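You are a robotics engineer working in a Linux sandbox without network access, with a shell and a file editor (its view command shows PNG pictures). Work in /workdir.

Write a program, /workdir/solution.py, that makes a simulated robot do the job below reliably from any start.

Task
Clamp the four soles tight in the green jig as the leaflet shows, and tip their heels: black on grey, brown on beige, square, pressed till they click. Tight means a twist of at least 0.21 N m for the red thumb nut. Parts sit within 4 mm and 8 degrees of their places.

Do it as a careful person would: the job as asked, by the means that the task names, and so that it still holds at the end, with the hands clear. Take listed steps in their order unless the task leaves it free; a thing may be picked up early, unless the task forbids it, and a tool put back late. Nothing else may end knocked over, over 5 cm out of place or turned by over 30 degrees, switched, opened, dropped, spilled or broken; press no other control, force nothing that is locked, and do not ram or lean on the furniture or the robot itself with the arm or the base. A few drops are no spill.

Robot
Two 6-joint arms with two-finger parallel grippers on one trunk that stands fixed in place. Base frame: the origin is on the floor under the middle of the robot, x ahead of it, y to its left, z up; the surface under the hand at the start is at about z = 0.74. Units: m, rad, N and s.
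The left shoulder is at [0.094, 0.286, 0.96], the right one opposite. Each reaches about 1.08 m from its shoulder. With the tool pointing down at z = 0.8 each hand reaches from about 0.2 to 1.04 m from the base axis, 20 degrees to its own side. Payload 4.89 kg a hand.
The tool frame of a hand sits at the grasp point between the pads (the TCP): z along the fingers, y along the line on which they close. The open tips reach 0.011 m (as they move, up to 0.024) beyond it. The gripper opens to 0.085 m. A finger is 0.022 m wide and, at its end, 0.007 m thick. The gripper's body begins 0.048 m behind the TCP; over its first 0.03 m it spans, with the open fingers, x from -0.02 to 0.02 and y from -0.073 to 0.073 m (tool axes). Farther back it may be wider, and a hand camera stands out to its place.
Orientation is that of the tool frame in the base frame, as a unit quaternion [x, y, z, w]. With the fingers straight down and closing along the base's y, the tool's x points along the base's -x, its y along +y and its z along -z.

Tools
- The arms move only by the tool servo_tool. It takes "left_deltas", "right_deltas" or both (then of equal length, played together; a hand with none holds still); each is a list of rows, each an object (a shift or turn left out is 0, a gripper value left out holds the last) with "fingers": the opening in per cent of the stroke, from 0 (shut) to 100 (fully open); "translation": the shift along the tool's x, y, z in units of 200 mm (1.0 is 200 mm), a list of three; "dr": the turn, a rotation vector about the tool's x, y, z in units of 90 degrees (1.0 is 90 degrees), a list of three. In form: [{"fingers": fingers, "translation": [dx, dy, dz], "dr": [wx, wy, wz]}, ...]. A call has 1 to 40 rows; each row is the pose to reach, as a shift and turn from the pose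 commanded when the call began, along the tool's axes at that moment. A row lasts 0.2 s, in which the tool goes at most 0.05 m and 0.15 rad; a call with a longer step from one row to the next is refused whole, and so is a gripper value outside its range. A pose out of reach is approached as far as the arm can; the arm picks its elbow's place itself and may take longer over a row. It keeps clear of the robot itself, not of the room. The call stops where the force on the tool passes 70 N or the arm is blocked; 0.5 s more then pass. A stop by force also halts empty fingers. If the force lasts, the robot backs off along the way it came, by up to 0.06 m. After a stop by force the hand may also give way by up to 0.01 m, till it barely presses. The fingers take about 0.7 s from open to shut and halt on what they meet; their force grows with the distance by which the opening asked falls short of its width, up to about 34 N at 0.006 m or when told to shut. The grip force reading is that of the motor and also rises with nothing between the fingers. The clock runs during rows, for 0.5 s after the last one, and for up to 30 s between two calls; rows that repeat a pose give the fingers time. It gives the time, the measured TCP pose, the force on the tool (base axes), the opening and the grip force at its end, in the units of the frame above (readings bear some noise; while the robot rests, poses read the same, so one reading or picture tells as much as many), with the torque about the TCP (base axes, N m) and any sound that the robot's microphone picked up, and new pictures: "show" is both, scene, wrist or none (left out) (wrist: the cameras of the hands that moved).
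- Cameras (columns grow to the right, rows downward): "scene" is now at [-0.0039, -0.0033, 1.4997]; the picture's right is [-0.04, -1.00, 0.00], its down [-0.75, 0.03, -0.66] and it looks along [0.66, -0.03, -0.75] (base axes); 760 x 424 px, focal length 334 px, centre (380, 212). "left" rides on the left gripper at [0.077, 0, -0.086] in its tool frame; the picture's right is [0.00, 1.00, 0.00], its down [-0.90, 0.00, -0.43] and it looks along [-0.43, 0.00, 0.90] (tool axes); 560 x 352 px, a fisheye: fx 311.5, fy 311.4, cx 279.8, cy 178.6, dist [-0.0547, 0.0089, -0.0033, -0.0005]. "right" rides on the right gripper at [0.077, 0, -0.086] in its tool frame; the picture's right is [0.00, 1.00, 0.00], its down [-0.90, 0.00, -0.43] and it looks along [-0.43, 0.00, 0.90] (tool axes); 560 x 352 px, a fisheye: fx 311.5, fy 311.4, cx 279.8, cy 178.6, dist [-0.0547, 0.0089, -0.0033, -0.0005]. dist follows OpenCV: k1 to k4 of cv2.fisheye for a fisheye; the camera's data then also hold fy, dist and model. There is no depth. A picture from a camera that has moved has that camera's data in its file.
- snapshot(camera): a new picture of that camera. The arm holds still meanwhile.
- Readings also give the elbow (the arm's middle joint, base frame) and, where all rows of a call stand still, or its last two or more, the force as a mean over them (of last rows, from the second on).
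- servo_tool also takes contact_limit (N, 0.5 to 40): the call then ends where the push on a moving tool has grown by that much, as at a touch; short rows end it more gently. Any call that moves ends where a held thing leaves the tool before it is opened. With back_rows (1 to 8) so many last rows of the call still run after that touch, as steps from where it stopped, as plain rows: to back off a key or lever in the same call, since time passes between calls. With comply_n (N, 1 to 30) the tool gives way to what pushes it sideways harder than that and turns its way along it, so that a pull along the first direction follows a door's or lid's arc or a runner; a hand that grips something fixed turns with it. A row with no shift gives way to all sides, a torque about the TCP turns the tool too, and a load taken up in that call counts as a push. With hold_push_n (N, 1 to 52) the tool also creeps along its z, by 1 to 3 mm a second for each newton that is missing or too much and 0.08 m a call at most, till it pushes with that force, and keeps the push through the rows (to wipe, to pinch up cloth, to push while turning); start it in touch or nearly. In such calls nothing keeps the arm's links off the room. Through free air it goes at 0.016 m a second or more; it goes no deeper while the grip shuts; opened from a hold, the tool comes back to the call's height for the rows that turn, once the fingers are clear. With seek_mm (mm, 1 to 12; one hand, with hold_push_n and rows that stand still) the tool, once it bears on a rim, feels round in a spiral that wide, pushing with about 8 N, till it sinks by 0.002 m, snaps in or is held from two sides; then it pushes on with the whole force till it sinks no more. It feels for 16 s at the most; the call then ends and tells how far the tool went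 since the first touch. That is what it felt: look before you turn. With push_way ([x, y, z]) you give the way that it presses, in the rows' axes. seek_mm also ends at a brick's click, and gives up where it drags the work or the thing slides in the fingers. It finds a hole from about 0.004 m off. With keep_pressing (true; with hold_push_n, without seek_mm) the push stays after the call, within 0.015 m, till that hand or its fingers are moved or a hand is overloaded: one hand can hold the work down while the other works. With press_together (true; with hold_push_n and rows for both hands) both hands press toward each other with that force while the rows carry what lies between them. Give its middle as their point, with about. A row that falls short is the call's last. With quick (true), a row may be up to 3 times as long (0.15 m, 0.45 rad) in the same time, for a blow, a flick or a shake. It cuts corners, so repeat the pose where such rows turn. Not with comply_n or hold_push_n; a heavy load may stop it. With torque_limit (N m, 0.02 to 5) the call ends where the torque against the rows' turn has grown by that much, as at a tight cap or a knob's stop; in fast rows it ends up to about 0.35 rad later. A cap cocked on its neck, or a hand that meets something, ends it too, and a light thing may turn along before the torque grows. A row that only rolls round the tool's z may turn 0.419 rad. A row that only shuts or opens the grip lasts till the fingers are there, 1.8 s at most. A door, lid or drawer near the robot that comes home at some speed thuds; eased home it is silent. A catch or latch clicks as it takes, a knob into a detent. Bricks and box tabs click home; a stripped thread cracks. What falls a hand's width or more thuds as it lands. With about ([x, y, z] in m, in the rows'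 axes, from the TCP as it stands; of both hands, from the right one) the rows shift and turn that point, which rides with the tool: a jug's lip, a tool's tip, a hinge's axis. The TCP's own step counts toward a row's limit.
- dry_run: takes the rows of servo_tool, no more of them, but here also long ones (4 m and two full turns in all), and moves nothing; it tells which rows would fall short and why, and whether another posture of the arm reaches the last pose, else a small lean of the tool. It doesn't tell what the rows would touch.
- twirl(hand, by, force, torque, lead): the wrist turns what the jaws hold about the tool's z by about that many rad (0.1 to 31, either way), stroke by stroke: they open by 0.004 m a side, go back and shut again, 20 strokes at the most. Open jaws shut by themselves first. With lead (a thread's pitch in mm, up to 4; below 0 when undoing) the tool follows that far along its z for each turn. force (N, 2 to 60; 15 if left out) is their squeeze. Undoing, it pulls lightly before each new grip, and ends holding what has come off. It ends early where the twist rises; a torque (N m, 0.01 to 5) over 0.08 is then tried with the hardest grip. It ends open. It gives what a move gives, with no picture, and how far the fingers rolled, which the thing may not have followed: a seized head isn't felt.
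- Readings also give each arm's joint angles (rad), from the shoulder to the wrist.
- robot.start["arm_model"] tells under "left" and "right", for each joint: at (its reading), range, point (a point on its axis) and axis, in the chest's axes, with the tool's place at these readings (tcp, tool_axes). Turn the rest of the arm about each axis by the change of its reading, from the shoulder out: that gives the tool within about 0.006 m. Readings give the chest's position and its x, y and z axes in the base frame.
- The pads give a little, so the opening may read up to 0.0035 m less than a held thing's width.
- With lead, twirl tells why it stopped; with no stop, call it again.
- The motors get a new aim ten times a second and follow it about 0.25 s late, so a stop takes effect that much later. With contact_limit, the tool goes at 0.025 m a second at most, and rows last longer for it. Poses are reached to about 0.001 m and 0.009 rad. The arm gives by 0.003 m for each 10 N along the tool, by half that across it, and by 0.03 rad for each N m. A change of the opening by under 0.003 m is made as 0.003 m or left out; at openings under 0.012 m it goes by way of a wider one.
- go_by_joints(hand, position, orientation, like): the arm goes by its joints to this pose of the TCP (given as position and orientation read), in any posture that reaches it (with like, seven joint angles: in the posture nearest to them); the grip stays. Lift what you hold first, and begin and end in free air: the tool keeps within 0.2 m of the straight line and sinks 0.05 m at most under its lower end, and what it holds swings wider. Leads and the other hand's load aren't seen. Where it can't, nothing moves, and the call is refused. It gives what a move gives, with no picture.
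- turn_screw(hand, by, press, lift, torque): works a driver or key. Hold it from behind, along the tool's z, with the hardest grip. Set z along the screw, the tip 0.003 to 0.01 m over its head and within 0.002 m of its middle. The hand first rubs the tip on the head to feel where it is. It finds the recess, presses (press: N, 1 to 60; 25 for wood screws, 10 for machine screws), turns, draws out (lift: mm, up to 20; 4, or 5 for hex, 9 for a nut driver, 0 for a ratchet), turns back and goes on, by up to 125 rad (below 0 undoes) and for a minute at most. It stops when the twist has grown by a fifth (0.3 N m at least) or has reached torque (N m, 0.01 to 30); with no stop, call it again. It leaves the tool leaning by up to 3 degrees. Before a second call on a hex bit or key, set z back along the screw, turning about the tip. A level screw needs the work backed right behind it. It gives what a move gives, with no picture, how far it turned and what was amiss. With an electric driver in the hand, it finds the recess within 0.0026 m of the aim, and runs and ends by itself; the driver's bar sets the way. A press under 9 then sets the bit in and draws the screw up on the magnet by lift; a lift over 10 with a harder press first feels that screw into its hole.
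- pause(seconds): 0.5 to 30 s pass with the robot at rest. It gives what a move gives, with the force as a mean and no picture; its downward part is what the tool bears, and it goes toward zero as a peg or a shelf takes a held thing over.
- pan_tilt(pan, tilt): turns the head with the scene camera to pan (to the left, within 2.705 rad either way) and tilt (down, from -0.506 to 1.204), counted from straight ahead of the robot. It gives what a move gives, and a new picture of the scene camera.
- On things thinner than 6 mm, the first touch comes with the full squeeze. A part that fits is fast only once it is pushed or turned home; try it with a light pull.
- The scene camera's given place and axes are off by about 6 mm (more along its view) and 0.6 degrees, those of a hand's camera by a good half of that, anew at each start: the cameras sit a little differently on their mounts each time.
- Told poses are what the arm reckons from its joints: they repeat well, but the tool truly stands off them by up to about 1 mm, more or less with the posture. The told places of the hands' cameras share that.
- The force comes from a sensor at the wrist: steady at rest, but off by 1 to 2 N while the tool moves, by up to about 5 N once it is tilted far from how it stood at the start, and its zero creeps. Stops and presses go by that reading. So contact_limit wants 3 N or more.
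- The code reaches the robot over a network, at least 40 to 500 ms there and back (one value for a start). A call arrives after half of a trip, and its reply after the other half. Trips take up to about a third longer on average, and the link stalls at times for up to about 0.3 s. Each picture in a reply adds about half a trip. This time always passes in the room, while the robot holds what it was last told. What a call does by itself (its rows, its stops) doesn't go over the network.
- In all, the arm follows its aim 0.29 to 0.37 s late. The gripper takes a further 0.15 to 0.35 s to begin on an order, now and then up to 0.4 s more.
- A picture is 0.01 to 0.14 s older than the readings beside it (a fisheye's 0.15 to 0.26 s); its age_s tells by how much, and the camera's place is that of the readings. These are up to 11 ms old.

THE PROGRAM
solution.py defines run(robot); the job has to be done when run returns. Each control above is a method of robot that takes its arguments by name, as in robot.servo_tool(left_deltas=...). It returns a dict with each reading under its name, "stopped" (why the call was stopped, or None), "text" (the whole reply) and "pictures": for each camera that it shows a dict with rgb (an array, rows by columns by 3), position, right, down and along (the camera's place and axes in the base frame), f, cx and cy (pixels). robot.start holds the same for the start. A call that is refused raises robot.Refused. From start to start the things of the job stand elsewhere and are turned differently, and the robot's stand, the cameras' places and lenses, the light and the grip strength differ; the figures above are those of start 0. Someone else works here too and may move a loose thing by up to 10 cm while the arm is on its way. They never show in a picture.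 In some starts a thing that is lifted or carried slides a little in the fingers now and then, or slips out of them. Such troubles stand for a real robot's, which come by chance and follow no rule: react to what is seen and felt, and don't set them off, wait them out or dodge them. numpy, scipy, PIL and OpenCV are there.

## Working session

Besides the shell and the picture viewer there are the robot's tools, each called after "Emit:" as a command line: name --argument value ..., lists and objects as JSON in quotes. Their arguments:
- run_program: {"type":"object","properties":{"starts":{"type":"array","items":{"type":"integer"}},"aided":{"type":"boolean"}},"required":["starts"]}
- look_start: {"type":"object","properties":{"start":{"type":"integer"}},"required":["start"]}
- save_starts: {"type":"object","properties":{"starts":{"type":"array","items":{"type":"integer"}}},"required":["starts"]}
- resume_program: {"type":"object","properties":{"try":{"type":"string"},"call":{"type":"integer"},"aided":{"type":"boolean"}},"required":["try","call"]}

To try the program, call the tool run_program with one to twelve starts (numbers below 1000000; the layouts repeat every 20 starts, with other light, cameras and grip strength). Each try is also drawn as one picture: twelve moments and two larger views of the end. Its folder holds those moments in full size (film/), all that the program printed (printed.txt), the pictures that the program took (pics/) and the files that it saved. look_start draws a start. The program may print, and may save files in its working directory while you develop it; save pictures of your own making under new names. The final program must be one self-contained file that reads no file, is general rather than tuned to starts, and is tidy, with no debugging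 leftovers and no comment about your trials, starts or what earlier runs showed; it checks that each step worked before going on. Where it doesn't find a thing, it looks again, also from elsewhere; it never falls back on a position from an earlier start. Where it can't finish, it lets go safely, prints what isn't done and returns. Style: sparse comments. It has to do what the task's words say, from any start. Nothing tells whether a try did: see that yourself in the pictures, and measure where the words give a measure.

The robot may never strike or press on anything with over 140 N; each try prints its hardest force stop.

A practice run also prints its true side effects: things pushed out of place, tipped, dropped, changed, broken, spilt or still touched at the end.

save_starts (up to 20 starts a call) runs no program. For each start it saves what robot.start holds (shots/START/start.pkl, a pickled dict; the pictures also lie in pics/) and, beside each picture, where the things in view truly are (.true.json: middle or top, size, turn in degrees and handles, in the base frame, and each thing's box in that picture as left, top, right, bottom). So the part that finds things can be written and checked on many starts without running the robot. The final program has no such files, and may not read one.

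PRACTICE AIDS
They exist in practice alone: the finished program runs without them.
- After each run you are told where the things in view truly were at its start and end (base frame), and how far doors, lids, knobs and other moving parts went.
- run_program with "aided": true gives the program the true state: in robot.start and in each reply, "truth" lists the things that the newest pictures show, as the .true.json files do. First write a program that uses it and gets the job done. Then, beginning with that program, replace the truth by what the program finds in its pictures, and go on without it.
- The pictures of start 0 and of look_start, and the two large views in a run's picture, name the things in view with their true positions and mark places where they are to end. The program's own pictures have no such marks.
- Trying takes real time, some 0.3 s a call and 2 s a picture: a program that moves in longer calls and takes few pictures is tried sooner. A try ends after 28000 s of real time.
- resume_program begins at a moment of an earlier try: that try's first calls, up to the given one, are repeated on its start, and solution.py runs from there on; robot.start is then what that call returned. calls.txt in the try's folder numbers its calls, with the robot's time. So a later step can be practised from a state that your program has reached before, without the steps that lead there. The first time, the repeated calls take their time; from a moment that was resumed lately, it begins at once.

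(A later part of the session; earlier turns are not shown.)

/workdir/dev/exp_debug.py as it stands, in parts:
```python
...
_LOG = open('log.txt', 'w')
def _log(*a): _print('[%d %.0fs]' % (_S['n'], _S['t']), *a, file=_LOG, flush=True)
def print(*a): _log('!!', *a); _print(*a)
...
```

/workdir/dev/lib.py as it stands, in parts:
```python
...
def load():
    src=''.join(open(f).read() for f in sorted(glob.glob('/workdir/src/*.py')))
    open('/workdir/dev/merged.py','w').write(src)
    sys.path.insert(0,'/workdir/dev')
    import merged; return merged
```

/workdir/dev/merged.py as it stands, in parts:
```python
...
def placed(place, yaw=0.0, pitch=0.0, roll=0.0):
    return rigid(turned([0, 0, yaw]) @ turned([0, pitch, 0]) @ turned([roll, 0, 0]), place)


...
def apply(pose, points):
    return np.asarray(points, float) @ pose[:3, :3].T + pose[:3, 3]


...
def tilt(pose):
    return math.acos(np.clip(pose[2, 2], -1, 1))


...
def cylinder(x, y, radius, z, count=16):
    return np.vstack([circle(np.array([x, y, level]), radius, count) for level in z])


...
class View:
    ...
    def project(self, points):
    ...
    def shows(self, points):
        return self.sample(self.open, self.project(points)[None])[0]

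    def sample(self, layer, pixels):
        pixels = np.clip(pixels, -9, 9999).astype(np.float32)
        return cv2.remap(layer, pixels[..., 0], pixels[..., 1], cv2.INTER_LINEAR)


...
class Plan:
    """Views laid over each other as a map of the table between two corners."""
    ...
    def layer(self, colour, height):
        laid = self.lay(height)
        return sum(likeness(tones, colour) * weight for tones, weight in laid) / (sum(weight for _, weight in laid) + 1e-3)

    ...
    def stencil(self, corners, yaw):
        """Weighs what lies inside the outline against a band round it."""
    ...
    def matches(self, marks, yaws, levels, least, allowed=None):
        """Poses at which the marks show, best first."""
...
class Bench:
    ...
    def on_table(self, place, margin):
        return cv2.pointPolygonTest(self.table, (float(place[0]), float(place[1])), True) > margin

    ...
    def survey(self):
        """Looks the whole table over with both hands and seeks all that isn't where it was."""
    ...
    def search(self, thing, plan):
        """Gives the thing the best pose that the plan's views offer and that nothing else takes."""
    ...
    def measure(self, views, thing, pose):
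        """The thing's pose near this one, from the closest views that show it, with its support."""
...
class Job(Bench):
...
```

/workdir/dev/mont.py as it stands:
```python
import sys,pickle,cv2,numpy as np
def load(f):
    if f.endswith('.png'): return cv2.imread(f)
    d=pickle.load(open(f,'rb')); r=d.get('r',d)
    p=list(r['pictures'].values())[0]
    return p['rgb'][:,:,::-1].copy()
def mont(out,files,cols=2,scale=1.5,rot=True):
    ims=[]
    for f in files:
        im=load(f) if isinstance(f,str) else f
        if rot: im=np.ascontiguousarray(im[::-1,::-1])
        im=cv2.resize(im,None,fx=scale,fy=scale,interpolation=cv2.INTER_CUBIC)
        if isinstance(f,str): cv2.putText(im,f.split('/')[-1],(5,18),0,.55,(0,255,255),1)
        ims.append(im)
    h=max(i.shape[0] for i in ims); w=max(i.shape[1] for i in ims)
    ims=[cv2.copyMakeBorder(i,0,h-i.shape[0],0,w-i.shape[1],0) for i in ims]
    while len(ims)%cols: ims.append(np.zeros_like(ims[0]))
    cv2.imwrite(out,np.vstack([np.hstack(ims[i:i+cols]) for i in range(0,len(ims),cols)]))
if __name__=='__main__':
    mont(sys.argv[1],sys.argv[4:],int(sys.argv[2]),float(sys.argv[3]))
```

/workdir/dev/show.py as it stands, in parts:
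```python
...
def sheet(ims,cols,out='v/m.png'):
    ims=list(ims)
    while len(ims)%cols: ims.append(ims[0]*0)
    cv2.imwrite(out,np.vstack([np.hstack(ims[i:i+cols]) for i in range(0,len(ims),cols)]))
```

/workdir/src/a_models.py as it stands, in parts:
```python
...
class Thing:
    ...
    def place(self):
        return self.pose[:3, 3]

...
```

Emit:
run_program --starts '[410,411,412,413,414,415,416,417,418,419]' --aided true

```text
start 410: the program ran to its end; ended at 87 s after 22 calls; force stops 0; side effects: none; picture: runs/026_start410/film.png
truly, at the start (base frame, m): left grey sandal sole middle [0.618, 0.213, 0.763], turned -178.0 degrees; right grey sandal sole middle [0.636, -0.336, 0.763], turned 178.0 degrees; left beige sandal sole middle [0.618, 0.319, 0.763], turned 179.0 degrees; right beige sandal sole middle [0.556, -0.462, 0.763], turned 170.0 degrees; clamp bar middle [0.806, -0.046, 0.747], turned -89.0 degrees; red thumb nut middle [0.65, 0.41, 0.749], turned 24.0 degrees; red thumb nut middle [0.834, 0.276, 0.749], turned -54.0 degrees; black peg tip middle [0.772, -0.215, 0.748], turned 52.0 degrees; black peg tip middle [0.875, -0.389, 0.748], turned 127.0 degrees; brown peg tip middle [0.856, -0.461, 0.748], turned -115.0 degrees; brown peg tip middle [0.814, -0.183, 0.762], turned -178.0 degrees; tip holder middle [0.805, -0.365, 0.753], turned -90.0 degrees; water coupling middle [0.645, 0.475, 0.772], turned 90.0 degrees; copper sprue bush middle [0.7, 0.475, 0.762], turned -90.0 degrees; guide pillar middle [0.765, 0.475, 0.792], turned -90.0 degrees; drilled holder middle [0.705, 0.475, 0.753], turned -90.0 degrees
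truly, at the end (base frame, m): left grey sandal sole middle [0.618, 0.213, 0.763], turned -178.0 degrees; right grey sandal sole middle [0.636, -0.336, 0.763], turned 178.0 degrees; left beige sandal sole middle [0.618, 0.319, 0.763], turned 179.0 degrees; right beige sandal sole middle [0.556, -0.462, 0.763], turned 170.0 degrees; clamp bar middle [0.806, -0.046, 0.747], turned -89.0 degrees; red thumb nut middle [0.65, 0.41, 0.749], turned 24.0 degrees; red thumb nut middle [0.834, 0.276, 0.749], turned -54.0 degrees; black peg tip middle [0.772, -0.215, 0.748], turned 52.0 degrees; black peg tip middle [0.875, -0.389, 0.748], turned 127.0 degrees; brown peg tip middle [0.856, -0.461, 0.748], turned -115.0 degrees; brown peg tip middle [0.814, -0.183, 0.762], turned -178.0 degrees; tip holder middle [0.805, -0.365, 0.753], turned -90.0 degrees; cavity block middle [0.55, 0.552, 0.766], turned -90.0 degrees; brass thumb nut middle [0.53, 0.64, 0.749], turned 90.0 degrees; core pin middle [0.53, 0.715, 0.758], turned -90.0 degrees; seat core middle [0.55, 0.475, 0.748], turned -90.0 degrees

start 411: the program ran to its end; ended at 94 s after 22 calls; force stops 0; side effects: none; picture: runs/026_start411/film.png
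truly, at the start (base frame, m): left grey sandal sole middle [0.701, 0.365, 0.763], turned -179.0 degrees; right grey sandal sole middle [0.696, -0.164, 0.763], turned 179.0 degrees; left beige sandal sole middle [0.74, 0.508, 0.763], turned 1.0 degrees; right beige sandal sole middle [0.718, -0.268, 0.763], turned -179.0 degrees; clamp bar middle [0.902, 0.132, 0.747], turned -92.0 degrees; red thumb nut middle [0.902, 0.4, 0.749], turned 18.0 degrees; red thumb nut middle [0.899, 0.341, 0.749], turned 84.0 degrees; black peg tip middle [0.91, 0.098, 0.762], turned 8.0 degrees; black peg tip middle [0.987, -0.242, 0.748], turned -3.0 degrees; brown peg tip middle [0.846, 0.061, 0.76], turned -127.0 degrees; brown peg tip middle [0.749, -0.344, 0.748], turned -119.0 degrees; seat core middle [0.65, 0.625, 0.748], turned -90.0 degrees; water coupling middle [0.745, 0.625, 0.772], turned 90.0 degrees; cavity block middle [0.65, 0.702, 0.766], turned -90.0 degrees; copper sprue bush middle [0.8, 0.625, 0.762], turned -90.0 degrees; drilled holder middle [0.805, 0.625, 0.753], turned -90.0 degrees
truly, at the end (base frame, m): left grey sandal sole middle [0.701, 0.365, 0.763], turned -179.0 degrees; right grey sandal sole middle [0.696, -0.164, 0.763], turned 179.0 degrees; left beige sandal sole middle [0.74, 0.508, 0.763], turned 1.0 degrees; right beige sandal sole middle [0.718, -0.268, 0.763], turned -179.0 degrees; clamp bar middle [0.902, 0.132, 0.747], turned -92.0 degrees; red thumb nut middle [0.902, 0.4, 0.749], turned 18.0 degrees; red thumb nut middle [0.899, 0.341, 0.749], turned 84.0 degrees; black peg tip middle [0.91, 0.098, 0.762], turned 8.0 degrees; black peg tip middle [0.987, -0.242, 0.748], turned -3.0 degrees; brown peg tip middle [0.846, 0.061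, 0.76], turned -127.0 degrees; brown peg tip middle [0.749, -0.344, 0.748], turned -119.0 degrees; tip holder middle [0.905, -0.215, 0.753], turned -90.0 degrees; seat core middle [0.65, 0.625, 0.748], turned -90.0 degrees; cavity block middle [0.65, 0.702, 0.766], turned -90.0 degrees; brass thumb nut middle [0.63, 0.79, 0.749], turned 90.0 degrees; tipping leaflet middle [1.038, 0.111, 0.873], turned -90.0 degrees

start 412: the program ran to its end; ended at 91 s after 22 calls; force stops 0; side effects: none; picture: runs/026_start412/film.png
truly, at the start (base frame, m): left grey sandal sole middle [0.718, 0.413, 0.763], turned -178.0 degrees; right grey sandal sole middle [0.718, -0.113, 0.763], turned 179.0 degrees; left beige sandal sole middle [0.718, 0.519, 0.763], turned 179.0 degrees; right beige sandal sole middle [0.638, -0.249, 0.763], turned 177.0 degrees; clamp bar middle [0.9, 0.15, 0.747], turned -90.0 degrees; red thumb nut middle [0.964, 0.457, 0.749], turned -153.0 degrees; red thumb nut middle [0.726, 0.599, 0.749], turned 90.0 degrees; black peg tip middle [0.809, 0.071, 0.76], turned -97.0 degrees; black peg tip middle [0.739, 0.161, 0.76], turned -86.0 degrees; brown peg tip middle [0.954, -0.099, 0.748], turned -128.0 degrees; brown peg tip middle [0.669, -0.002, 0.76], turned 158.0 degrees; seat core middle [0.65, 0.675, 0.748], turned -90.0 degrees; water coupling middle [0.745, 0.675, 0.772], turned 90.0 degrees; cavity block middle [0.65, 0.752, 0.766], turned -90.0 degrees
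truly, at the end (base frame, m): left grey sandal sole middle [0.718, 0.413, 0.763], turned -178.0 degrees; right grey sandal sole middle [0.718, -0.113, 0.763], turned 179.0 degrees; left beige sandal sole middle [0.718, 0.519, 0.763], turned 179.0 degrees; right beige sandal sole middle [0.638, -0.249, 0.763], turned 177.0 degrees; clamp bar middle [0.9, 0.15, 0.747], turned -90.0 degrees; red thumb nut middle [0.964, 0.457, 0.749], turned -153.0 degrees; red thumb nut middle [0.726, 0.599, 0.749], turned 90.0 degrees; brown peg tip middle [0.954, -0.099, 0.748], turned -128.0 degrees; brown peg tip middle [0.669, -0.002, 0.76], turned 158.0 degrees; tip holder middle [0.905, -0.165, 0.753], turned -90.0 degrees; seat core middle [0.65, 0.675, 0.748], turned -90.0 degrees; cavity block middle [0.65, 0.752, 0.766], turned -90.0 degrees; tipping leaflet middle [1.028, 0.145, 0.873], turned -89.0 degrees; water coupling middle [0.745, 0.675, 0.772], turned 90.0 degrees; cavity block middle [0.75, 0.752, 0.766], turned 90.0 degrees

start 413: the program ran to its end; ended at 98 s after 22 calls; force stops 0; side effects: none; picture: runs/026_start413/film.png
truly, at the start (base frame, m): left grey sandal sole middle [0.613, 0.339, 0.763], turned 178.0 degrees; right grey sandal sole middle [0.608, -0.207, 0.763], turned 177.0 degrees; left beige sandal sole middle [0.698, 0.463, 0.763], turned 5.0 degrees; right beige sandal sole middle [0.632, -0.351, 0.763], turned -5.0 degrees; clamp bar middle [0.851, 0.032, 0.747], turned -90.0 degrees; red thumb nut middle [0.888, 0.412, 0.749], turned 134.0 degrees; red thumb nut middle [0.884, 0.353, 0.749], turned 95.0 degrees; black peg tip middle [0.831, -0.37, 0.748], turned 59.0 degrees; black peg tip middle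 [0.84, -0.059, 0.762], turned 136.0 degrees; brown peg tip middle [0.931, -0.196, 0.76], turned -25.0 degrees; brown peg tip middle [0.881, -0.287, 0.748], turned -85.0 degrees; water coupling middle [0.695, 0.575, 0.772], turned 90.0 degrees; seat core middle [0.6, 0.575, 0.748], turned -90.0 degrees; copper sprue bush middle [0.75, 0.575, 0.762], turned -90.0 degrees; cavity block middle [0.6, 0.652, 0.766], turned -90.0 degrees; guide pillar middle [0.815, 0.575, 0.792], turned -90.0 degrees
truly, at the end (base frame, m): left grey sandal sole middle [0.613, 0.339, 0.763], turned 178.0 degrees; right grey sandal sole middle [0.608, -0.207, 0.763], turned 177.0 degrees; left beige sandal sole middle [0.698, 0.463, 0.763], turned 5.0 degrees; right beige sandal sole middle [0.632, -0.351, 0.763], turned -5.0 degrees; clamp bar middle [0.851, 0.032, 0.747], turned -90.0 degrees; red thumb nut middle [0.888, 0.412, 0.749], turned 134.0 degrees; red thumb nut middle [0.884, 0.353, 0.749], turned 95.0 degrees; black peg tip middle [0.831, -0.37, 0.748], turned 59.0 degrees; black peg tip middle [0.84, -0.059, 0.762], turned 136.0 degrees; brown peg tip middle [0.931, -0.196, 0.76], turned -25.0 degrees; brown peg tip middle [0.881, -0.287, 0.748], turned -85.0 degrees; tip holder middle [0.919, -0.268, 0.753], turned -102.0 degrees; cavity block middle [0.6, 0.652, 0.766], turned -90.0 degrees; seat core middle [0.6, 0.575, 0.748], turned -90.0 degrees; brass thumb nut middle [0.58, 0.74, 0.749], turned 90.0 degrees; water coupling middle [0.695, 0.575, 0.772], turned 90.0 degrees

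start 414: the program ran to its end; ended at 86 s after 22 calls; force stops 0; side effects: none; picture: runs/026_start414/film.png
truly, at the start (base frame, m): left grey sandal sole middle [0.618, 0.213, 0.763], turned -178.0 degrees; right grey sandal sole middle [0.609, -0.315, 0.763], turned 177.0 degrees; left beige sandal sole middle [0.604, 0.351, 0.763], turned -164.0 degrees; right beige sandal sole middle [0.624, -0.452, 0.763], turned 4.0 degrees; clamp bar middle [0.8, -0.05, 0.747], turned -90.0 degrees; red thumb nut middle [0.87, 0.397, 0.749], turned 43.0 degrees; red thumb nut middle [0.907, 0.225, 0.749], turned 144.0 degrees; black peg tip middle [0.714, -0.148, 0.76], turned -174.0 degrees; black peg tip middle [0.592, -0.199, 0.76], turned -58.0 degrees; brown peg tip middle [0.81, -0.069, 0.762], turned 79.0 degrees; brown peg tip middle [0.858, -0.42, 0.748], turned -126.0 degrees; water coupling middle [0.645, 0.475, 0.772], turned 90.0 degrees; guide pillar middle [0.765, 0.475, 0.792], turned -90.0 degrees; copper sprue bush middle [0.7, 0.475, 0.762], turned -90.0 degrees; tip holder middle [0.805, -0.365, 0.753], turned -90.0 degrees; drilled holder middle [0.705, 0.475, 0.753], turned -90.0 degrees
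truly, at the end (base frame, m): left grey sandal sole middle [0.618, 0.213, 0.763], turned -178.0 degrees; right grey sandal sole middle [0.609, -0.315, 0.763], turned 177.0 degrees; left beige sandal sole middle [0.604, 0.351, 0.763], turned -164.0 degrees; right beige sandal sole middle [0.624, -0.452, 0.763], turned 4.0 degrees; clamp bar middle [0.8, -0.05, 0.747], turned -90.0 degrees; red thumb nut middle [0.87, 0.397, 0.749], turned 43.0 degrees; red thumb nut middle [0.907, 0.225, 0.749], turned 144.0 degrees; black peg tip middle [0.592, -0.199, 0.76], turned -58.0 degrees; brown peg tip middle [0.81, -0.069, 0.762], turned 79.0 degrees; brown peg tip middle [0.858, -0.42, 0.748], turned -126.0 degrees; tip holder middle [0.805, -0.365, 0.753], turned -90.0 degrees; cavity block middle [0.55, 0.552, 0.766], turned -90.0 degrees; brass thumb nut middle [0.53, 0.64, 0.749], turned 90.0 degrees; core pin middle [0.53, 0.715, 0.758], turned -90.0 degrees; seat core middle [0.55, 0.475, 0.748], turned -90.0 degrees; cavity block middle [0.65, 0.552, 0.766], turned 90.0 degrees

start 415: the program ran to its end; ended at 89 s after 22 calls; force stops 0; side effects: none; picture: runs/026_start415/film.png
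truly, at the start (base frame, m): left grey sandal sole middle [0.591, 0.128, 0.763], turned 173.0 degrees; right grey sandal sole middle [0.609, -0.407, 0.763], turned 178.0 degrees; left beige sandal sole middle [0.566, 0.265, 0.763], turned 1.0 degrees; right beige sandal sole middle [0.553, -0.525, 0.763], turned 177.0 degrees; clamp bar middle [0.797, -0.082, 0.747], turned 95.0 degrees; red thumb nut middle [0.897, 0.159, 0.749], turned 134.0 degrees; red thumb nut middle [0.805, 0.279, 0.749], turned 90.0 degrees; black peg tip middle [0.671, -0.197, 0.76], turned 153.0 degrees; black peg tip middle [0.727, -0.224, 0.76], turned 96.0 degrees; brown peg tip middle [0.901, -0.534, 0.748], turned -34.0 degrees; brown peg tip middle [0.777, -0.283, 0.748], turned 178.0 degrees; water coupling middle [0.645, 0.375, 0.772], turned 90.0 degrees; copper sprue bush middle [0.7, 0.375, 0.762], turned -90.0 degrees; seat core middle [0.55, 0.375, 0.748], turned -90.0 degrees; guide pillar middle [0.765, 0.375, 0.792], turned -90.0 degrees; drilled holder middle [0.705, 0.375, 0.753], turned -90.0 degrees
truly, at the end (base frame, m): left grey sandal sole middle [0.591, 0.128, 0.763], turned 173.0 degrees; right grey sandal sole middle [0.609, -0.407, 0.763], turned 178.0 degrees; left beige sandal sole middle [0.566, 0.265, 0.763], turned 1.0 degrees; right beige sandal sole middle [0.553, -0.525, 0.763], turned 177.0 degrees; clamp bar middle [0.797, -0.082, 0.747], turned 95.0 degrees; red thumb nut middle [0.897, 0.159, 0.749], turned 134.0 degrees; red thumb nut middle [0.805, 0.279, 0.749], turned 90.0 degrees; black peg tip middle [0.671, -0.197, 0.76], turned 153.0 degrees; black peg tip middle [0.727, -0.224, 0.76], turned 96.0 degrees; brown peg tip middle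 [0.901, -0.534, 0.748], turned -34.0 degrees; brown peg tip middle [0.777, -0.283, 0.748], turned 178.0 degrees; tip holder middle [0.805, -0.465, 0.753], turned -90.0 degrees; core pin middle [0.53, 0.615, 0.758], turned -90.0 degrees; brass thumb nut middle [0.53, 0.54, 0.749], turned 90.0 degrees; cavity block middle [0.55, 0.452, 0.766], turned -90.0 degrees; cavity block middle [0.65, 0.452, 0.766], turned 90.0 degrees

start 416: the program ran to its end; ended at 90 s after 22 calls; force stops 0; side effects: none; picture: runs/026_start416/film.png
truly, at the start (base frame, m): left grey sandal sole middle [0.709, 0.219, 0.763], turned 180.0 degrees; right grey sandal sole middle [0.723, -0.305, 0.763], turned 179.0 degrees; left beige sandal sole middle [0.725, 0.349, 0.763], turned 6.0 degrees; right beige sandal sole middle [0.722, -0.422, 0.763], turned -174.0 degrees; clamp bar middle [0.9, -0.032, 0.747], turned -89.0 degrees; red thumb nut middle [1.004, 0.27, 0.749], turned -75.0 degrees; red thumb nut middle [0.967, 0.209, 0.749], turned 154.0 degrees; black peg tip middle [0.959, -0.476, 0.748], turned 153.0 degrees; black peg tip middle [0.914, -0.409, 0.76], turned -147.0 degrees; brown peg tip middle [0.893, -0.507, 0.748], turned 64.0 degrees; brown peg tip middle [0.853, -0.107, 0.76], turned 130.0 degrees; tip holder middle [0.92, -0.365, 0.753], turned -74.0 degrees
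truly, at the end (base frame, m): left grey sandal sole middle [0.709, 0.219, 0.763], turned 180.0 degrees; right grey sandal sole middle [0.723, -0.305, 0.763], turned 179.0 degrees; left beige sandal sole middle [0.725, 0.349, 0.763], turned 6.0 degrees; right beige sandal sole middle [0.722, -0.422, 0.763], turned -174.0 degrees; clamp bar middle [0.9, -0.032, 0.747], turned -89.0 degrees; red thumb nut middle [1.004, 0.27, 0.749], turned -75.0 degrees; red thumb nut middle [0.967, 0.209, 0.749], turned 154.0 degrees; black peg tip middle [0.959, -0.476, 0.748], turned 153.0 degrees; black peg tip middle [0.914, -0.409, 0.76], turned -147.0 degrees; brown peg tip middle [0.893, -0.507, 0.748], turned 64.0 degrees; brown peg tip middle [0.853, -0.107, 0.76], turned 130.0 degrees; tip holder middle [0.92, -0.365, 0.753], turned -74.0 degrees; brass thumb nut middle [0.63, 0.64, 0.749], turned 90.0 degrees; cavity block middle [0.65, 0.552, 0.766], turned -90.0 degrees; core pin middle [0.63, 0.715, 0.758], turned -90.0 degrees; seat core middle [0.65, 0.475, 0.748], turned -90.0 degrees

start 417: the program ran to its end; ended at 86 s after 22 calls; force stops 0; side effects: none; picture: runs/026_start417/film.png
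truly, at the start (base frame, m): left grey sandal sole middle [0.62, 0.319, 0.763], turned 179.0 degrees; right grey sandal sole middle [0.606, -0.212, 0.763], turned 179.0 degrees; left beige sandal sole middle [0.575, 0.447, 0.763], turned 176.0 degrees; right beige sandal sole middle [0.557, -0.347, 0.763], turned 179.0 degrees; clamp bar middle [0.801, 0.074, 0.747], turned -87.0 degrees; red thumb nut middle [0.782, 0.396, 0.749], turned 11.0 degrees; red thumb nut middle [0.893, 0.466, 0.749], turned -102.0 degrees; black peg tip middle [0.861, -0.394, 0.748], turned -47.0 degrees; black peg tip middle [0.854, -0.289, 0.748], turned 4.0 degrees; brown peg tip middle [0.81, -0.037, 0.762], turned -19.0 degrees; brown peg tip middle [0.599, 0.015, 0.76], turned 132.0 degrees; water coupling middle [0.645, 0.575, 0.772], turned 90.0 degrees; seat core middle [0.55, 0.575, 0.748], turned -90.0 degrees; copper sprue bush middle [0.7, 0.575, 0.762], turned -90.0 degrees; drilled holder middle [0.705, 0.575, 0.753], turned -90.0 degrees; guide pillar middle [0.765, 0.575, 0.792], turned -90.0 degrees
truly, at the end (base frame, m): left grey sandal sole middle [0.62, 0.319, 0.763], turned 179.0 degrees; right grey sandal sole middle [0.606, -0.212, 0.763], turned 179.0 degrees; left beige sandal sole middle [0.575, 0.447, 0.763], turned 176.0 degrees; right beige sandal sole middle [0.557, -0.347, 0.763], turned 179.0 degrees; clamp bar middle [0.801, 0.074, 0.747], turned -87.0 degrees; red thumb nut middle [0.782, 0.396, 0.749], turned 11.0 degrees; red thumb nut middle [0.893, 0.466, 0.749], turned -102.0 degrees; black peg tip middle [0.861, -0.394, 0.748], turned -47.0 degrees; black peg tip middle [0.854, -0.289, 0.748], turned 4.0 degrees; brown peg tip middle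 [0.81, -0.037, 0.762], turned -19.0 degrees; brown peg tip middle [0.599, 0.015, 0.76], turned 132.0 degrees; tip holder middle [0.805, -0.265, 0.753], turned -90.0 degrees; cavity block middle [0.55, 0.652, 0.766], turned -90.0 degrees; seat core middle [0.55, 0.575, 0.748], turned -90.0 degrees; brass thumb nut middle [0.53, 0.74, 0.749], turned 90.0 degrees; water coupling middle [0.645, 0.575, 0.772], turned 90.0 degrees

start 418: the program ran to its end; ended at 95 s after 22 calls; force stops 0; side effects: none; picture: runs/026_start418/film.png
truly, at the start (base frame, m): left grey sandal sole middle [0.594, 0.214, 0.763], turned -178.0 degrees; right grey sandal sole middle [0.618, -0.313, 0.763], turned 179.0 degrees; left beige sandal sole middle [0.514, 0.369, 0.763], turned -3.0 degrees; right beige sandal sole middle [0.507, -0.442, 0.763], turned 3.0 degrees; clamp bar middle [0.801, -0.037, 0.747], turned -91.0 degrees; red thumb nut middle [0.911, 0.211, 0.749], turned -138.0 degrees; red thumb nut middle [0.766, 0.28, 0.749], turned 25.0 degrees; black peg tip middle [0.717, -0.137, 0.76], turned 93.0 degrees; black peg tip middle [0.665, -0.121, 0.76], turned -12.0 degrees; brown peg tip middle [0.869, -0.403, 0.748], turned -34.0 degrees; brown peg tip middle [0.815, -0.244, 0.748], turned -46.0 degrees; water coupling middle [0.645, 0.475, 0.772], turned 90.0 degrees; guide pillar middle [0.765, 0.475, 0.792], turned -90.0 degrees; copper sprue bush middle [0.7, 0.475, 0.762], turned -90.0 degrees; drilled holder middle [0.705, 0.475, 0.753], turned -90.0 degrees; tip holder middle [0.805, -0.365, 0.753], turned -90.0 degrees
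truly, at the end (base frame, m): left grey sandal sole middle [0.594, 0.214, 0.763], turned -178.0 degrees; right grey sandal sole middle [0.618, -0.313, 0.763], turned 179.0 degrees; left beige sandal sole middle [0.514, 0.369, 0.763], turned -3.0 degrees; right beige sandal sole middle [0.507, -0.442, 0.763], turned 3.0 degrees; clamp bar middle [0.801, -0.037, 0.747], turned -91.0 degrees; red thumb nut middle [0.911, 0.211, 0.749], turned -138.0 degrees; red thumb nut middle [0.766, 0.28, 0.749], turned 25.0 degrees; black peg tip middle [0.717, -0.137, 0.76], turned 93.0 degrees; black peg tip middle [0.665, -0.121, 0.76], turned -12.0 degrees; brown peg tip middle [0.869, -0.403, 0.748], turned -34.0 degrees; brown peg tip middle [0.815, -0.244, 0.748], turned -46.0 degrees; tip holder middle [0.805, -0.365, 0.753], turned -90.0 degrees; cavity block middle [0.55, 0.552, 0.766], turned -90.0 degrees; brass thumb nut middle [0.53, 0.64, 0.749], turned 90.0 degrees; core pin middle [0.53, 0.715, 0.758], turned -90.0 degrees; seat core middle [0.55, 0.475, 0.748], turned -90.0 degrees

start 419: the program ran to its end; ended at 99 s after 22 calls; force stops 0; side effects: none; picture: runs/026_start419/film.png
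truly, at the start (base frame, m): left grey sandal sole middle [0.668, 0.213, 0.763], turned -178.0 degrees; right grey sandal sole middle [0.633, -0.314, 0.763], turned 179.0 degrees; left beige sandal sole middle [0.578, 0.355, 0.763], turned -178.0 degrees; right beige sandal sole middle [0.583, -0.442, 0.763], turned -172.0 degrees; clamp bar middle [0.845, -0.008, 0.747], turned -92.0 degrees; red thumb nut middle [0.76, 0.353, 0.749], turned 29.0 degrees; red thumb nut middle [0.898, 0.248, 0.749], turned 128.0 degrees; black peg tip middle [0.732, -0.046, 0.76], turned -151.0 degrees; black peg tip middle [0.811, -0.496, 0.76], turned -62.0 degrees; brown peg tip middle [0.807, -0.341, 0.748], turned -147.0 degrees; brown peg tip middle [0.78, -0.147, 0.76], turned 60.0 degrees; seat core middle [0.6, 0.475, 0.748], turned -90.0 degrees; water coupling middle [0.695, 0.475, 0.772], turned 90.0 degrees; cavity block middle [0.6, 0.552, 0.766], turned -90.0 degrees; copper sprue bush middle [0.75, 0.475, 0.762], turned -90.0 degrees; drilled holder middle [0.755, 0.475, 0.753], turned -90.0 degrees
truly, at the end (base frame, m): left grey sandal sole middle [0.668, 0.213, 0.763], turned -178.0 degrees; right grey sandal sole middle [0.633, -0.314, 0.763], turned 179.0 degrees; left beige sandal sole middle [0.578, 0.355, 0.763], turned -178.0 degrees; right beige sandal sole middle [0.583, -0.442, 0.763], turned -172.0 degrees; clamp bar middle [0.845, -0.008, 0.747], turned -92.0 degrees; red thumb nut middle [0.76, 0.353, 0.749], turned 29.0 degrees; red thumb nut middle [0.898, 0.248, 0.749], turned 128.0 degrees; black peg tip middle [0.811, -0.496, 0.76], turned -62.0 degrees; brown peg tip middle [0.807, -0.341, 0.748], turned -147.0 degrees; brown peg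 tip middle [0.78, -0.147, 0.76], turned 60.0 degrees; tip holder middle [0.808, -0.426, 0.753], turned -97.0 degrees; brass thumb nut middle [0.58, 0.64, 0.749], turned 90.0 degrees; cavity block middle [0.6, 0.552, 0.766], turned -90.0 degrees; core pin middle [0.58, 0.715, 0.758], turned -90.0 degrees; seat core middle [0.6, 0.475, 0.748], turned -90.0 degrees; cavity block middle [0.7, 0.552, 0.766], turned 90.0 degrees
```

```bash
cd /workdir && cat dev/show.py dev/ev1.py dev/lib.py | head -120; ls runs/025_start400
```

```text
from data import *
def crop(v,th,P,half=40,size=240,like=None):
    c=v.project(middles(th,P).mean(0)); k=size/(2*half)
    src=v.rgb[:,:,::-1] if like is None else np.repeat(likeness(v.tones,like)[...,None],3,2)*255
    A=np.array([[k,0,size/2-k*c[0]],[0,k,size/2-k*c[1]]])
    im=cv2.warpAffine(np.ascontiguousarray(src),A,(size,size),flags=cv2.INTER_CUBIC).clip(0,255).astype(np.uint8)
    for solid,col in th.parts_at(P):
        pts,px,nr=outline(v,P,solid)
        for p in px: cv2.circle(im,tuple(np.rint(A@np.r_[p,1]).astype(int)),1,(0,0,255),-1)
        e=Edges(v,P,solid,col,2)
        if len(e.points):
            for p in v.project(apply(P,e.points))-e.misses(P)[:,None]*e.normals: cv2.circle(im,tuple(np.rint(A@np.r_[p,1]).astype(int)),1,(0,255,0),-1)
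    return im
def sheet(ims,cols,out='v/m.png'):
    ims=list(ims)
    while len(ims)%cols: ims.append(ims[0]*0)
    cv2.imwrite(out,np.vstack([np.hstack(ims[i:i+cols]) for i in range(0,len(ims),cols)]))
from data import *
def mk(): return [Sole('left','grey',0),Sole('right','grey',1),Sole('left','beige',2),Sole('right','beige',3),Bar(),Nut(0),Tip('black'),Tip('brown'),Holder('holder'),Leaflet('leaflet',(0,.25))]
def truths(S,th):
    key={'clamp bar':'clamp bar','red nut':'red thumb','holder':'tip holder','tip holder':'tip holder','leaflet':'tipping leaflet','black tip':'black peg','brown tip':'brown peg'}.get(th.name,th.name[:-5])
    out=[]
    for t in S.things():
        if key not in t['name']: continue
        P=placed(t['centre'],np.radians(t['yaw']))
        if isinstance(th,Sole): P=P@placed([0,.0012 if 'left' in th.name else -.0012,-.023],np.pi)
        if isinstance(th,Nut): P=P@placed([0,0,.0033])
        if isinstance(th,Tip): P=P@placed([0,0,.006])
        if isinstance(th,Holder): P=P@placed([0,0,-.013])
        if isinstance(th,Leaflet): P=P@placed([0,0,0],np.pi/2)@placed([-.0965,0,-.1325])
        out.append(P)
    return out
if __name__=='__main__':
  for n in map(int,sys.argv[1:]):
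    S=Set(n); vs=S.views('survey'); o=S.jig[:3,3]; t0=time.time()
    plans={c:Plan(vs,o+[-.4,-.6,0],o+[.45,.62,0],c) for c in(.002,.004)}
    print('==',n)
    for th in mk():
        T=truths(S,th); line=th.name.ljust(16)
        for P,sc in plans[th.cell].matches(th.marks,th.yaws,th.levels,.2,5):
            Q,q=fit(nearest_views(vs,th,P),P,th.parts,th.leeway,(8,4,2,2))
            d=min([np.linalg.norm(Q[:3,3]-t[:3,3]) for t in T]+[9])
            line+=' [%.2f q%.2f %s]'%(sc,q,'e%.1f'%(d*1000) if d<.02 else 'FALSE %.2f,%.2f'%tuple(Q[:2,3]-o[:2]))
        print(line,'' if T else 'no truth')
    print('%.1fs'%(time.time()-t0))
import glob,sys,types
def load():
    src=''.join(open(f).read() for f in sorted(glob.glob('/workdir/src/*.py')))
    open('/workdir/dev/merged.py','w').write(src)
    sys.path.insert(0,'/workdir/dev')
    import merged; return merged
calls.txt
film
film.png
log.txt
map1.pkl
odd.pkl
pics
printed.txt
solution.py
survey.pkl
```

```bash
cd /workdir && cat dev/data.py | head -50; cat > dev/sv.py <<'EOF'
import sys,pickle,glob,types,time,copy; sys.path.insert(0,'/workdir/dev')
from show import *
from drops import view,raw
KEY={'clamp bar':'clamp bar','red nut':'red thumb','tip holder':'tip holder','leaflet':'tipping leaflet','black tip':'black peg','brown tip':'brown peg'}
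class Sv:
    def __init__(s,f):
        s.f=f; s.d=d=pickle.load(open(f,'rb')); s.n=int(f.split('start')[1].split('/')[0])
        s.true=[]
        for sh in [x for t in d['tours'] for x in t]+[d['start']]:
            for t in sh.get('truth') or []:
                if not any(t['name']==o['name'] and np.linalg.norm(np.array(t['centre'])-o['centre'])<.003 for o in s.true): s.true.append(t)
    def truths(s,th):
        key=KEY.get(th.name,th.name[:-5]); out=[]
        for t in s.true:
            if key not in t['name']: continue
            P=placed(t['centre'],np.radians(t['yaw']))
            if isinstance(th,Sole): P=P@placed([0,.0012 if 'left' in th.name else -.0012,-.023],np.pi)
            if isinstance(th,Nut): P=P@placed([0,0,.0033])
            if isinstance(th,Tip): P=P@placed([0,0,.006])
            if isinstance(th,Holder): P=P@placed([0,0,-.013])
            if isinstance(th,Leaflet): P=P@placed([0,0,0],np.pi/2)@placed([-.0965,0,-.1325])
            out.append((P,t.get('tilt',0)))
        return out
    def job(s):
        d=s.d; J=Job(types.SimpleNamespace(start=d['start'])); J.jig,J.table,J.other_leaflet.pose=d['rough']['jig'],d['rough']['table'],d['rough']['other']
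        it=iter(d['tours']); s.views=[]
        def tour(arm,stops):
            vs=[View(x['pic'],arm.lens,x['tool'],x['w']) for x in next(it)]
            for v in vs: v.side=arm.side
            arm.sight=vs[0]; s.views+=vs; return vs
        J.tour=tour; J.travel=lambda *a,**k:None
        return J
def files(ns=None):
    fs=sorted(glob.glob('/workdir/runs/*/survey.pkl'))
    return [f for f in fs if not ns or int(f.split('start')[1].split('/')[0]) in ns]
def report(S,J):
    out=[]
    for t in J.things:
        if t is J.other_leaflet: continue
        T=S.truths(t)
        if t.pose is None: out.append('%s MISSING %s'%(t.name,[x[0][:3,3].round(3).tolist() for x in T])); continue
        if not T: continue
        P,tl=min(T,key=lambda x:np.linalg.norm(x[0][:3,3]-t.place)); d=np.linalg.norm(P[:3,3]-t.place)
        if d>(.006 if isinstance(t,Leaflet) else .004) or abs(np.degrees(tilt(t.pose))-tl)>15: out.append('%s at %s (jig %s) off %.1f mm tilt %.0f (true %.0f)'%(t.name,t.place.round(3),(t.place-J.jig[:3,3])[:2].round(2),d*1000,np.degrees(tilt(t.pose)),tl))
    return out
def one(f):
    cv2.setNumThreads(1)
    S=Sv(f); J=S.job(); t=time.process_time(); J.survey(); dt=time.process_time()-t
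    pickle.dump(dict(jig=J.jig,table=J.table,clutter=J.clutter,things=[t.pose for t in J.things],ajig=[a.jig for a in J.arms],mounts=[a.lens.mount for a in J.arms]),open('/workdir/dev/sv_%d.pkl'%S.n,'wb'))
    return '%d %.0fs '%(S.n,dt)+'\n      '.join(report(S,J))
if __name__=='__main__':
    import multiprocessing as mp
    with mp.Pool(2) as p:
        for r in p.imap(one,files(list(map(int,sys.argv[1:])))): print(r,flush=True)
EOF
export OMP_NUM_THREADS=1 OPENBLAS_NUM_THREADS=1; time python3 dev/sv.py
```

```text
import sys,pickle,glob,json,time,numpy as np,cv2; sys.path.insert(0,'/workdir/dev')
import lib; M=lib.load(); from merged import *
from mont import mont
np.set_printoptions(precision=2,suppress=True,linewidth=200)
off=json.load(open('/workdir/dev/off.json'))
FILES=sorted(glob.glob('/workdir/runs/01[789]*/data.pkl'))
class Set:
    def __init__(s,n,calib=True):
        D=pickle.load(open(FILES[n],'rb')); s.n=n; s.start=D['start']
        s.jig=placed([.657+off[str(n)][0],off[str(n)][1],.752])
        s.lens={k:Lens(s.start['pictures'][k],s.start[k+'_position']) for k in('left','right')}
        if calib:
            C=pickle.load(open('/workdir/dev/calib.pkl','rb'))[n]
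            for k in s.lens: s.lens[k].mount=C[k][0]
            s.jigs={k:C[k][1] for k in C}
        s.data=D['data']
        for x in s.data:
            v=x['view']=View(x['pic'],s.lens[x['side']],x['tool'],x['w']); v.truth=x['truth']; v.tag=x['tag']; v.side=x['side']
    def views(s,tag='',side=None): return [x['view'] for x in s.data if (tag in str(x['tag']) if isinstance(tag,str) else tag==x['tag']) and side in(None,x['side'])]
    def things(s,tag='survey'):
        T={}
        for v in s.views(tag):
            for t in v.truth: T[t['name'],tuple(np.round(t['centre'],2))]=t
        return list(T.values())
400 48s brown tip at [ 0.9  -0.27  0.76] (jig [ 0.25 -0.27]) off 2.3 mm tilt 25 (true 0)
401 35s 
402 34s leaflet at [ 0.84 -0.15  0.74] (jig [ 0.19 -0.  ]) off 6.3 mm tilt 0 (true 0)
403 34s 
404 37s brown tip at [ 0.67 -0.39  0.75] (jig [-0.09 -0.44]) off 1.6 mm tilt 20 (true 0)
405 41s 
406 33s 
407 36s brown tip at [ 0.85 -0.29  0.75] (jig [ 0.19 -0.24]) off 0.3 mm tilt 18 (true 0)
408 37s 
409 37s black tip at [ 0.84 -0.19  0.75] (jig [ 0.18 -0.14]) off 14.3 mm tilt 24 (true 130)
410 32s 
411 31s leaflet at [0.94 0.1  0.74] (jig [0.19 0.  ]) off 8.0 mm tilt 0 (true 0)
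412 54s leaflet at [0.94 0.13 0.74] (jig [ 0.18 -0.02]) off 10.2 mm tilt 0 (true 0)
      red nut at [0.96 0.46 0.75] (jig [0.21 0.31]) off 1.5 mm tilt 171 (true 0)
      red nut at [0.73 0.6  0.75] (jig [-0.03  0.45]) off 1.5 mm tilt 55 (true 0)
      black tip at [0.74 0.16 0.77] (jig [-0.02  0.01]) off 0.7 mm tilt 17 (true 0)
      brown tip at [ 0.95 -0.1   0.75] (jig [ 0.2  -0.25]) off 0.6 mm tilt 16 (true 0)
413 39s 
414 36s black tip at [0.24 0.33 0.78] (jig [-0.42  0.38]) off 638.9 mm tilt 180 (true 0)
415 33s 
416 35s 
417 42s brown tip at [0.6  0.01 0.77] (jig [-0.06 -0.04]) off 0.3 mm tilt 17 (true 0)
418 53s 
419 42s leaflet at [ 0.89 -0.04  0.74] (jig [0.18 0.01]) off 6.0 mm tilt 0 (true 0)
real	6m30.365s
user	12m44.163s
sys	0m5.588s
```

```bash
cd /workdir && cat > dev/t.py <<'EOF'
from sv import *
def loaded(n):
    S=Sv(files([n])[0]); J=S.job(); R=pickle.load(open('/workdir/dev/sv_%d.pkl'%n,'rb'))
    for a,m,j in zip(J.arms,R['mounts'],R['ajig']):
        a.lens.mount=m; a.jig=j; J.tour(a,0); J.tour(a,0)
    J.jig,J.table,J.clutter=R['jig'],R['table'],R['clutter']
    for t,p in zip(J.things,R['things']): t.pose=p; t.frame=J.jig
    return S,J
if __name__=='__main__':
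    S,J=loaded(414); print(J.table)
    ims=[]
    for p in [t.place for t in J.tips[:2]]+[x[0][:3,3] for x in S.truths(J.tips[0])]:
        vs=sorted([v for v in S.views if v.shows(p[None])[0]>.5],key=lambda v:np.linalg.norm(v.eye-p))[:4]
        print(p,len(vs)); row=[raw(v,p) for v in vs]; ims+=row+[row[0]*0]*(4-len(row))
    sheet(ims,4)
    plan=Plan(S.views,J.table.min(0)-.04,J.table.max(0)+.04,.002)
    for pose,score in plan.matches(J.tips[0].marks,[0],J.tips[0].levels,.2):
        Q,q=J.measure(S.views,J.tips[0],pose); print(pose[:3,3],'%.2f %.2f'%(score,q),Q[:3,3],tilt(Q))
EOF
python3 dev/t.py
```

```text
[[ 0.23 -0.53]
 [ 0.23  0.65]
 [ 1.02  0.65]
 [ 1.02 -0.53]]
[ 0.71 -0.15  0.77] 4
[0.24 0.33 0.78] 1
[ 0.71 -0.15  0.77] 4
[ 0.59 -0.2   0.77] 4
[ 0.71 -0.15  0.77] 0.71 0.78 [ 0.71 -0.15  0.77] 0.0
[0.19 0.44 0.77] 0.68 0.34 [0.2  0.43 0.75] 1.4107963267948966
[ 0.19 -0.42  0.76] 0.66 0.35 [ 0.2  -0.42  0.75] 2.1073424255447017e-08
[0.19 0.43 0.78] 0.65 0.33 [0.2  0.42 0.77] 1.5707963267948966
[ 0.19 -0.49  0.78] 0.65 0.12 [ 0.2  -0.5   0.77] 1.5707963267948966
[ 0.21 -0.23  0.77] 0.65 0.26 [ 0.22 -0.23  0.77] 2.6916039187063947
[0.19 0.3  0.76] 0.64 0.10 [0.21 0.29 0.76] 0.5059413770894406
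[0.19 0.15 0.76] 0.62 0.53 [0.19 0.16 0.75] 2.659879551864437
[0.19 0.34 0.76] 0.60 0.39 [0.19 0.34 0.75] 1.5707963267948966
[0.19 0.32 0.76] 0.60 0.76 [0.19 0.32 0.76] 3.141592653589793
[0.19 0.22 0.76] 0.59 0.51 [0.19 0.21 0.75] 2.5906253793602234
[0.67 0.68 0.76] 0.59 0.46 [0.68 0.68 0.75] 1.086409989796352
```

View /workdir/v/m.png

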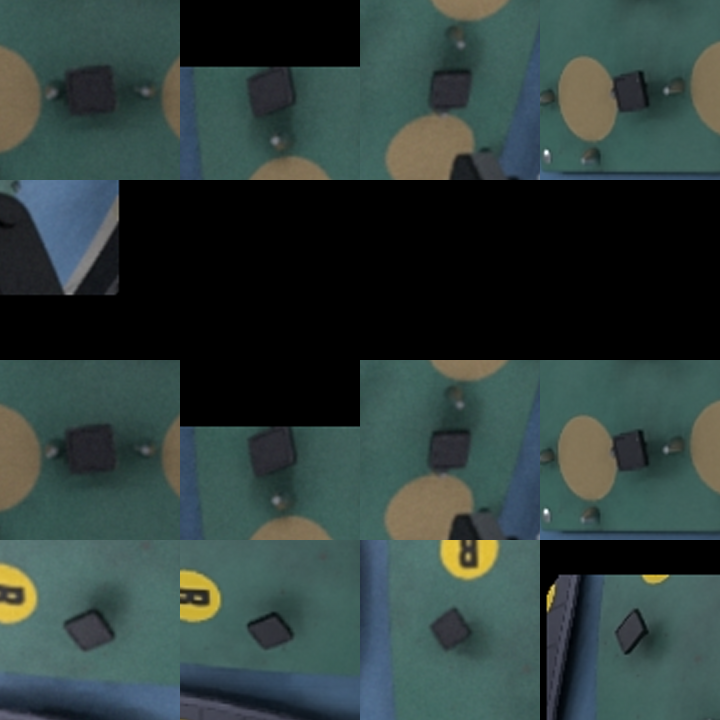

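```bash
cd /workdir && cp dev/t.py dev/svl.py && cat > dev/t.py <<'EOF'
from svl import *
S,J=loaded(414)
plan=Plan(S.views,J.table.min(0)-.04,J.table.max(0)+.04,.002)
old=J.measure
def m(v,t,p):
    Q,q=old(v,t,p); print(p[:3,3],Q[:3,3],'%.2f'%q,'tilt %.0f'%np.degrees(tilt(Q)),sum(x.shows(p[None,:3,3])[0]>.5 for x in v)); return Q,q
J.measure=m
om=plan.matches
def mm(*a):
    r=om(*a); print([(p[:2,3].round(2).tolist(),round(float(s),2)) for p,s in r]); return r
plan.matches=mm
J.search(J.tips[1],plan)
EOF
python3 dev/t.py
```

```text
[([0.23, -0.22], 0.57), ([0.96, 0.18], 0.55), ([0.25, -0.36], 0.53), ([0.23, 0.26], 0.53), ([0.72, -0.32], 0.52), ([0.25, 0.28], 0.51), ([0.24, 0.31], 0.5), ([0.23, 0.33], 0.5), ([0.68, 0.62], 0.5), ([0.24, -0.42], 0.49), ([0.24, -0.41], 0.49), ([0.22, -0.39], 0.48)]
[ 0.23 -0.22  0.78] [ 0.23 -0.23  0.78] 0.27 tilt 150 1
[0.96 0.18 0.77] [0.96 0.18 0.76] 0.24 tilt 8 1
[ 0.25 -0.36  0.78] [ 0.24 -0.36  0.78] 0.42 tilt 14 1
[0.23 0.26 0.78] [0.24 0.26 0.77] 0.28 tilt 92 2
[ 0.72 -0.32  0.74] [ 0.72 -0.31  0.75] 0.46 tilt 21 9
[0.25 0.28 0.78] [0.24 0.27 0.77] 0.38 tilt 86 1
[0.24 0.31 0.78] [0.25 0.3  0.77] 0.01 tilt 90 1
[0.23 0.33 0.78] [0.24 0.33 0.78] 0.64 tilt 180 1
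[0.68 0.62 0.74] [0.67 0.61 0.76] 0.38 tilt 13 4
[ 0.24 -0.42  0.78] [ 0.25 -0.43  0.78] 0.27 tilt 83 1
[ 0.24 -0.41  0.78] [ 0.25 -0.42  0.78] 0.27 tilt 83 1
[ 0.22 -0.39  0.77] [ 0.22 -0.39  0.76] 0.35 tilt 18 1
```

```bash
cd /workdir && cat > dev/t.py <<'EOF'
from svl import *
import multiprocessing as mp
def one(n):
    S,J=loaded(n)
    plan=Plan(S.views,J.table.min(0)-.04,J.table.max(0)+.04,.002); out=[]
    for th in (J.tips[0],J.tips[2]):
        got={}
        def al(p):
            return J.on_table(p[:3,3],-.01)
        Plan.matches
        best=np.zeros((len(plan.xs),len(plan.ys)),np.float32)
        for lv in th.levels:
            c,col=th.marks[0]
            best=np.maximum(best,cv2.filter2D(plan.layer(col,lv+.002),-1,plan.stencil(c,0),borderType=cv2.BORDER_CONSTANT))
        for P,tl in S.truths(th):
            i,j=np.rint((P[:2,3]-plan.low)/.002).astype(int)
            vs=sorted([v for v in S.views if v.shows(P[None,:3,3])[0]>.5],key=lambda v:np.linalg.norm(v.eye-P[:3,3]))
            tones=[v.sample(v.tones,v.project(apply(P,cylinder(0,0,.004,[.002])))[None])[0].mean(0) for v in vs[:3]]
            out.append((n,th.name,best[i-2:i+3,j-2:j+3].max(),len(vs),tones))
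    return out
with mp.Pool(2) as p: R=sum(p.map(one,range(400,420)),[])
for name in ('black tip','brown tip'):
    r=sorted([x for x in R if x[1]==name],key=lambda x:x[2])
    print(name,np.round([x[2] for x in r],2),[x[3] for x in r])
    for x in r[:6]: print(x[0],'%.2f'%x[2],x[3],*x[4])
    T=np.array([t for x in r for t in x[4]]); print(np.percentile(T,[2,10,50,90,98],0))
EOF
export OMP_NUM_THREADS=1 OPENBLAS_NUM_THREADS=1; python3 dev/t.py
```

```text
black tip [0.47 0.53 0.53 0.54 0.56 0.58 0.59 0.6  0.6  0.62 0.63 0.63 0.64 0.64 0.64 0.66 0.67 0.67 0.68 0.68 0.69 0.69 0.71 0.71 0.72 0.73 0.73 0.73 0.73 0.74 0.74 0.75 0.77 0.78 0.78 0.78 0.78 0.78 0.78
 0.79] [10, 10, 11, 12, 9, 4, 9, 5, 16, 6, 13, 12, 5, 5, 9, 5, 6, 4, 5, 10, 13, 14, 8, 10, 3, 6, 11, 11, 12, 5, 7, 6, 6, 5, 4, 5, 13, 4, 5, 5]
414 0.47 10 [-0.01  0.05 -0.46] [-0.01  0.06 -0.61] [-0.02  0.06 -0.58]
403 0.53 10 [-0.    0.05 -0.57] [ 0.01  0.07 -0.62] [ 0.02  0.03 -0.27]
405 0.53 11 [-0.01  0.05 -0.64] [-0.01  0.06 -0.58] [ 0.01  0.02 -0.33]
412 0.54 12 [ 0.02  0.07 -0.55] [ 0.01  0.09 -0.76] [-0.12  0.16  0.1 ]
401 0.56 9 [-0.02  0.05 -0.58] [-0.01  0.06 -0.67] [-0.01  0.06 -0.67]
416 0.58 4 [ 0.02  0.05 -0.65] [ 0.02  0.06 -0.58] [ 0.02  0.07 -0.59]
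[[-0.04  0.03 -0.95]
 [-0.02  0.04 -0.85]
 [ 0.01  0.06 -0.75]
 [ 0.02  0.08 -0.55]
 [ 0.02  0.09 -0.37]]
brown tip [0.53 0.69 0.69 0.72 0.73 0.74 0.75 0.76 0.77 0.77 0.77 0.78 0.78 0.78 0.78 0.78 0.78 0.78 0.79 0.79 0.79 0.8  0.8  0.81 0.81 0.82 0.82 0.82 0.82 0.83 0.83 0.84 0.84 0.84 0.85 0.85 0.86 0.86 0.86
 0.87] [12, 4, 4, 7, 6, 4, 5, 7, 4, 4, 14, 12, 5, 9, 3, 12, 4, 4, 4, 9, 8, 9, 15, 13, 12, 9, 13, 6, 8, 15, 4, 11, 2, 6, 4, 4, 4, 4, 4, 4]
412 0.53 12 [ 0.2  -0.08 -0.07] [ 0.23 -0.08  0.05] [ 0.26 -0.1  -0.08]
413 0.69 4 [ 0.43 -0.29 -0.55] [ 0.45 -0.3  -0.56] [ 0.41 -0.21 -0.45]
419 0.69 4 [ 0.34 -0.17 -0.21] [ 0.46 -0.3  -0.42] [ 0.41 -0.23 -0.35]
406 0.72 7 [ 0.45 -0.28 -0.41] [ 0.42 -0.28 -0.45] [ 0.45 -0.28 -0.3 ]
411 0.73 6 [ 0.44 -0.24 -0.13] [ 0.37 -0.18 -0.05] [ 0.46 -0.27 -0.26]
416 0.74 4 [ 0.46 -0.27 -0.19] [ 0.46 -0.28 -0.16] [ 0.36 -0.19  0.01]
[[ 0.26 -0.32 -0.62]
 [ 0.37 -0.3  -0.52]
 [ 0.44 -0.28 -0.41]
 [ 0.46 -0.2  -0.21]
 [ 0.48 -0.1  -0.05]]
```

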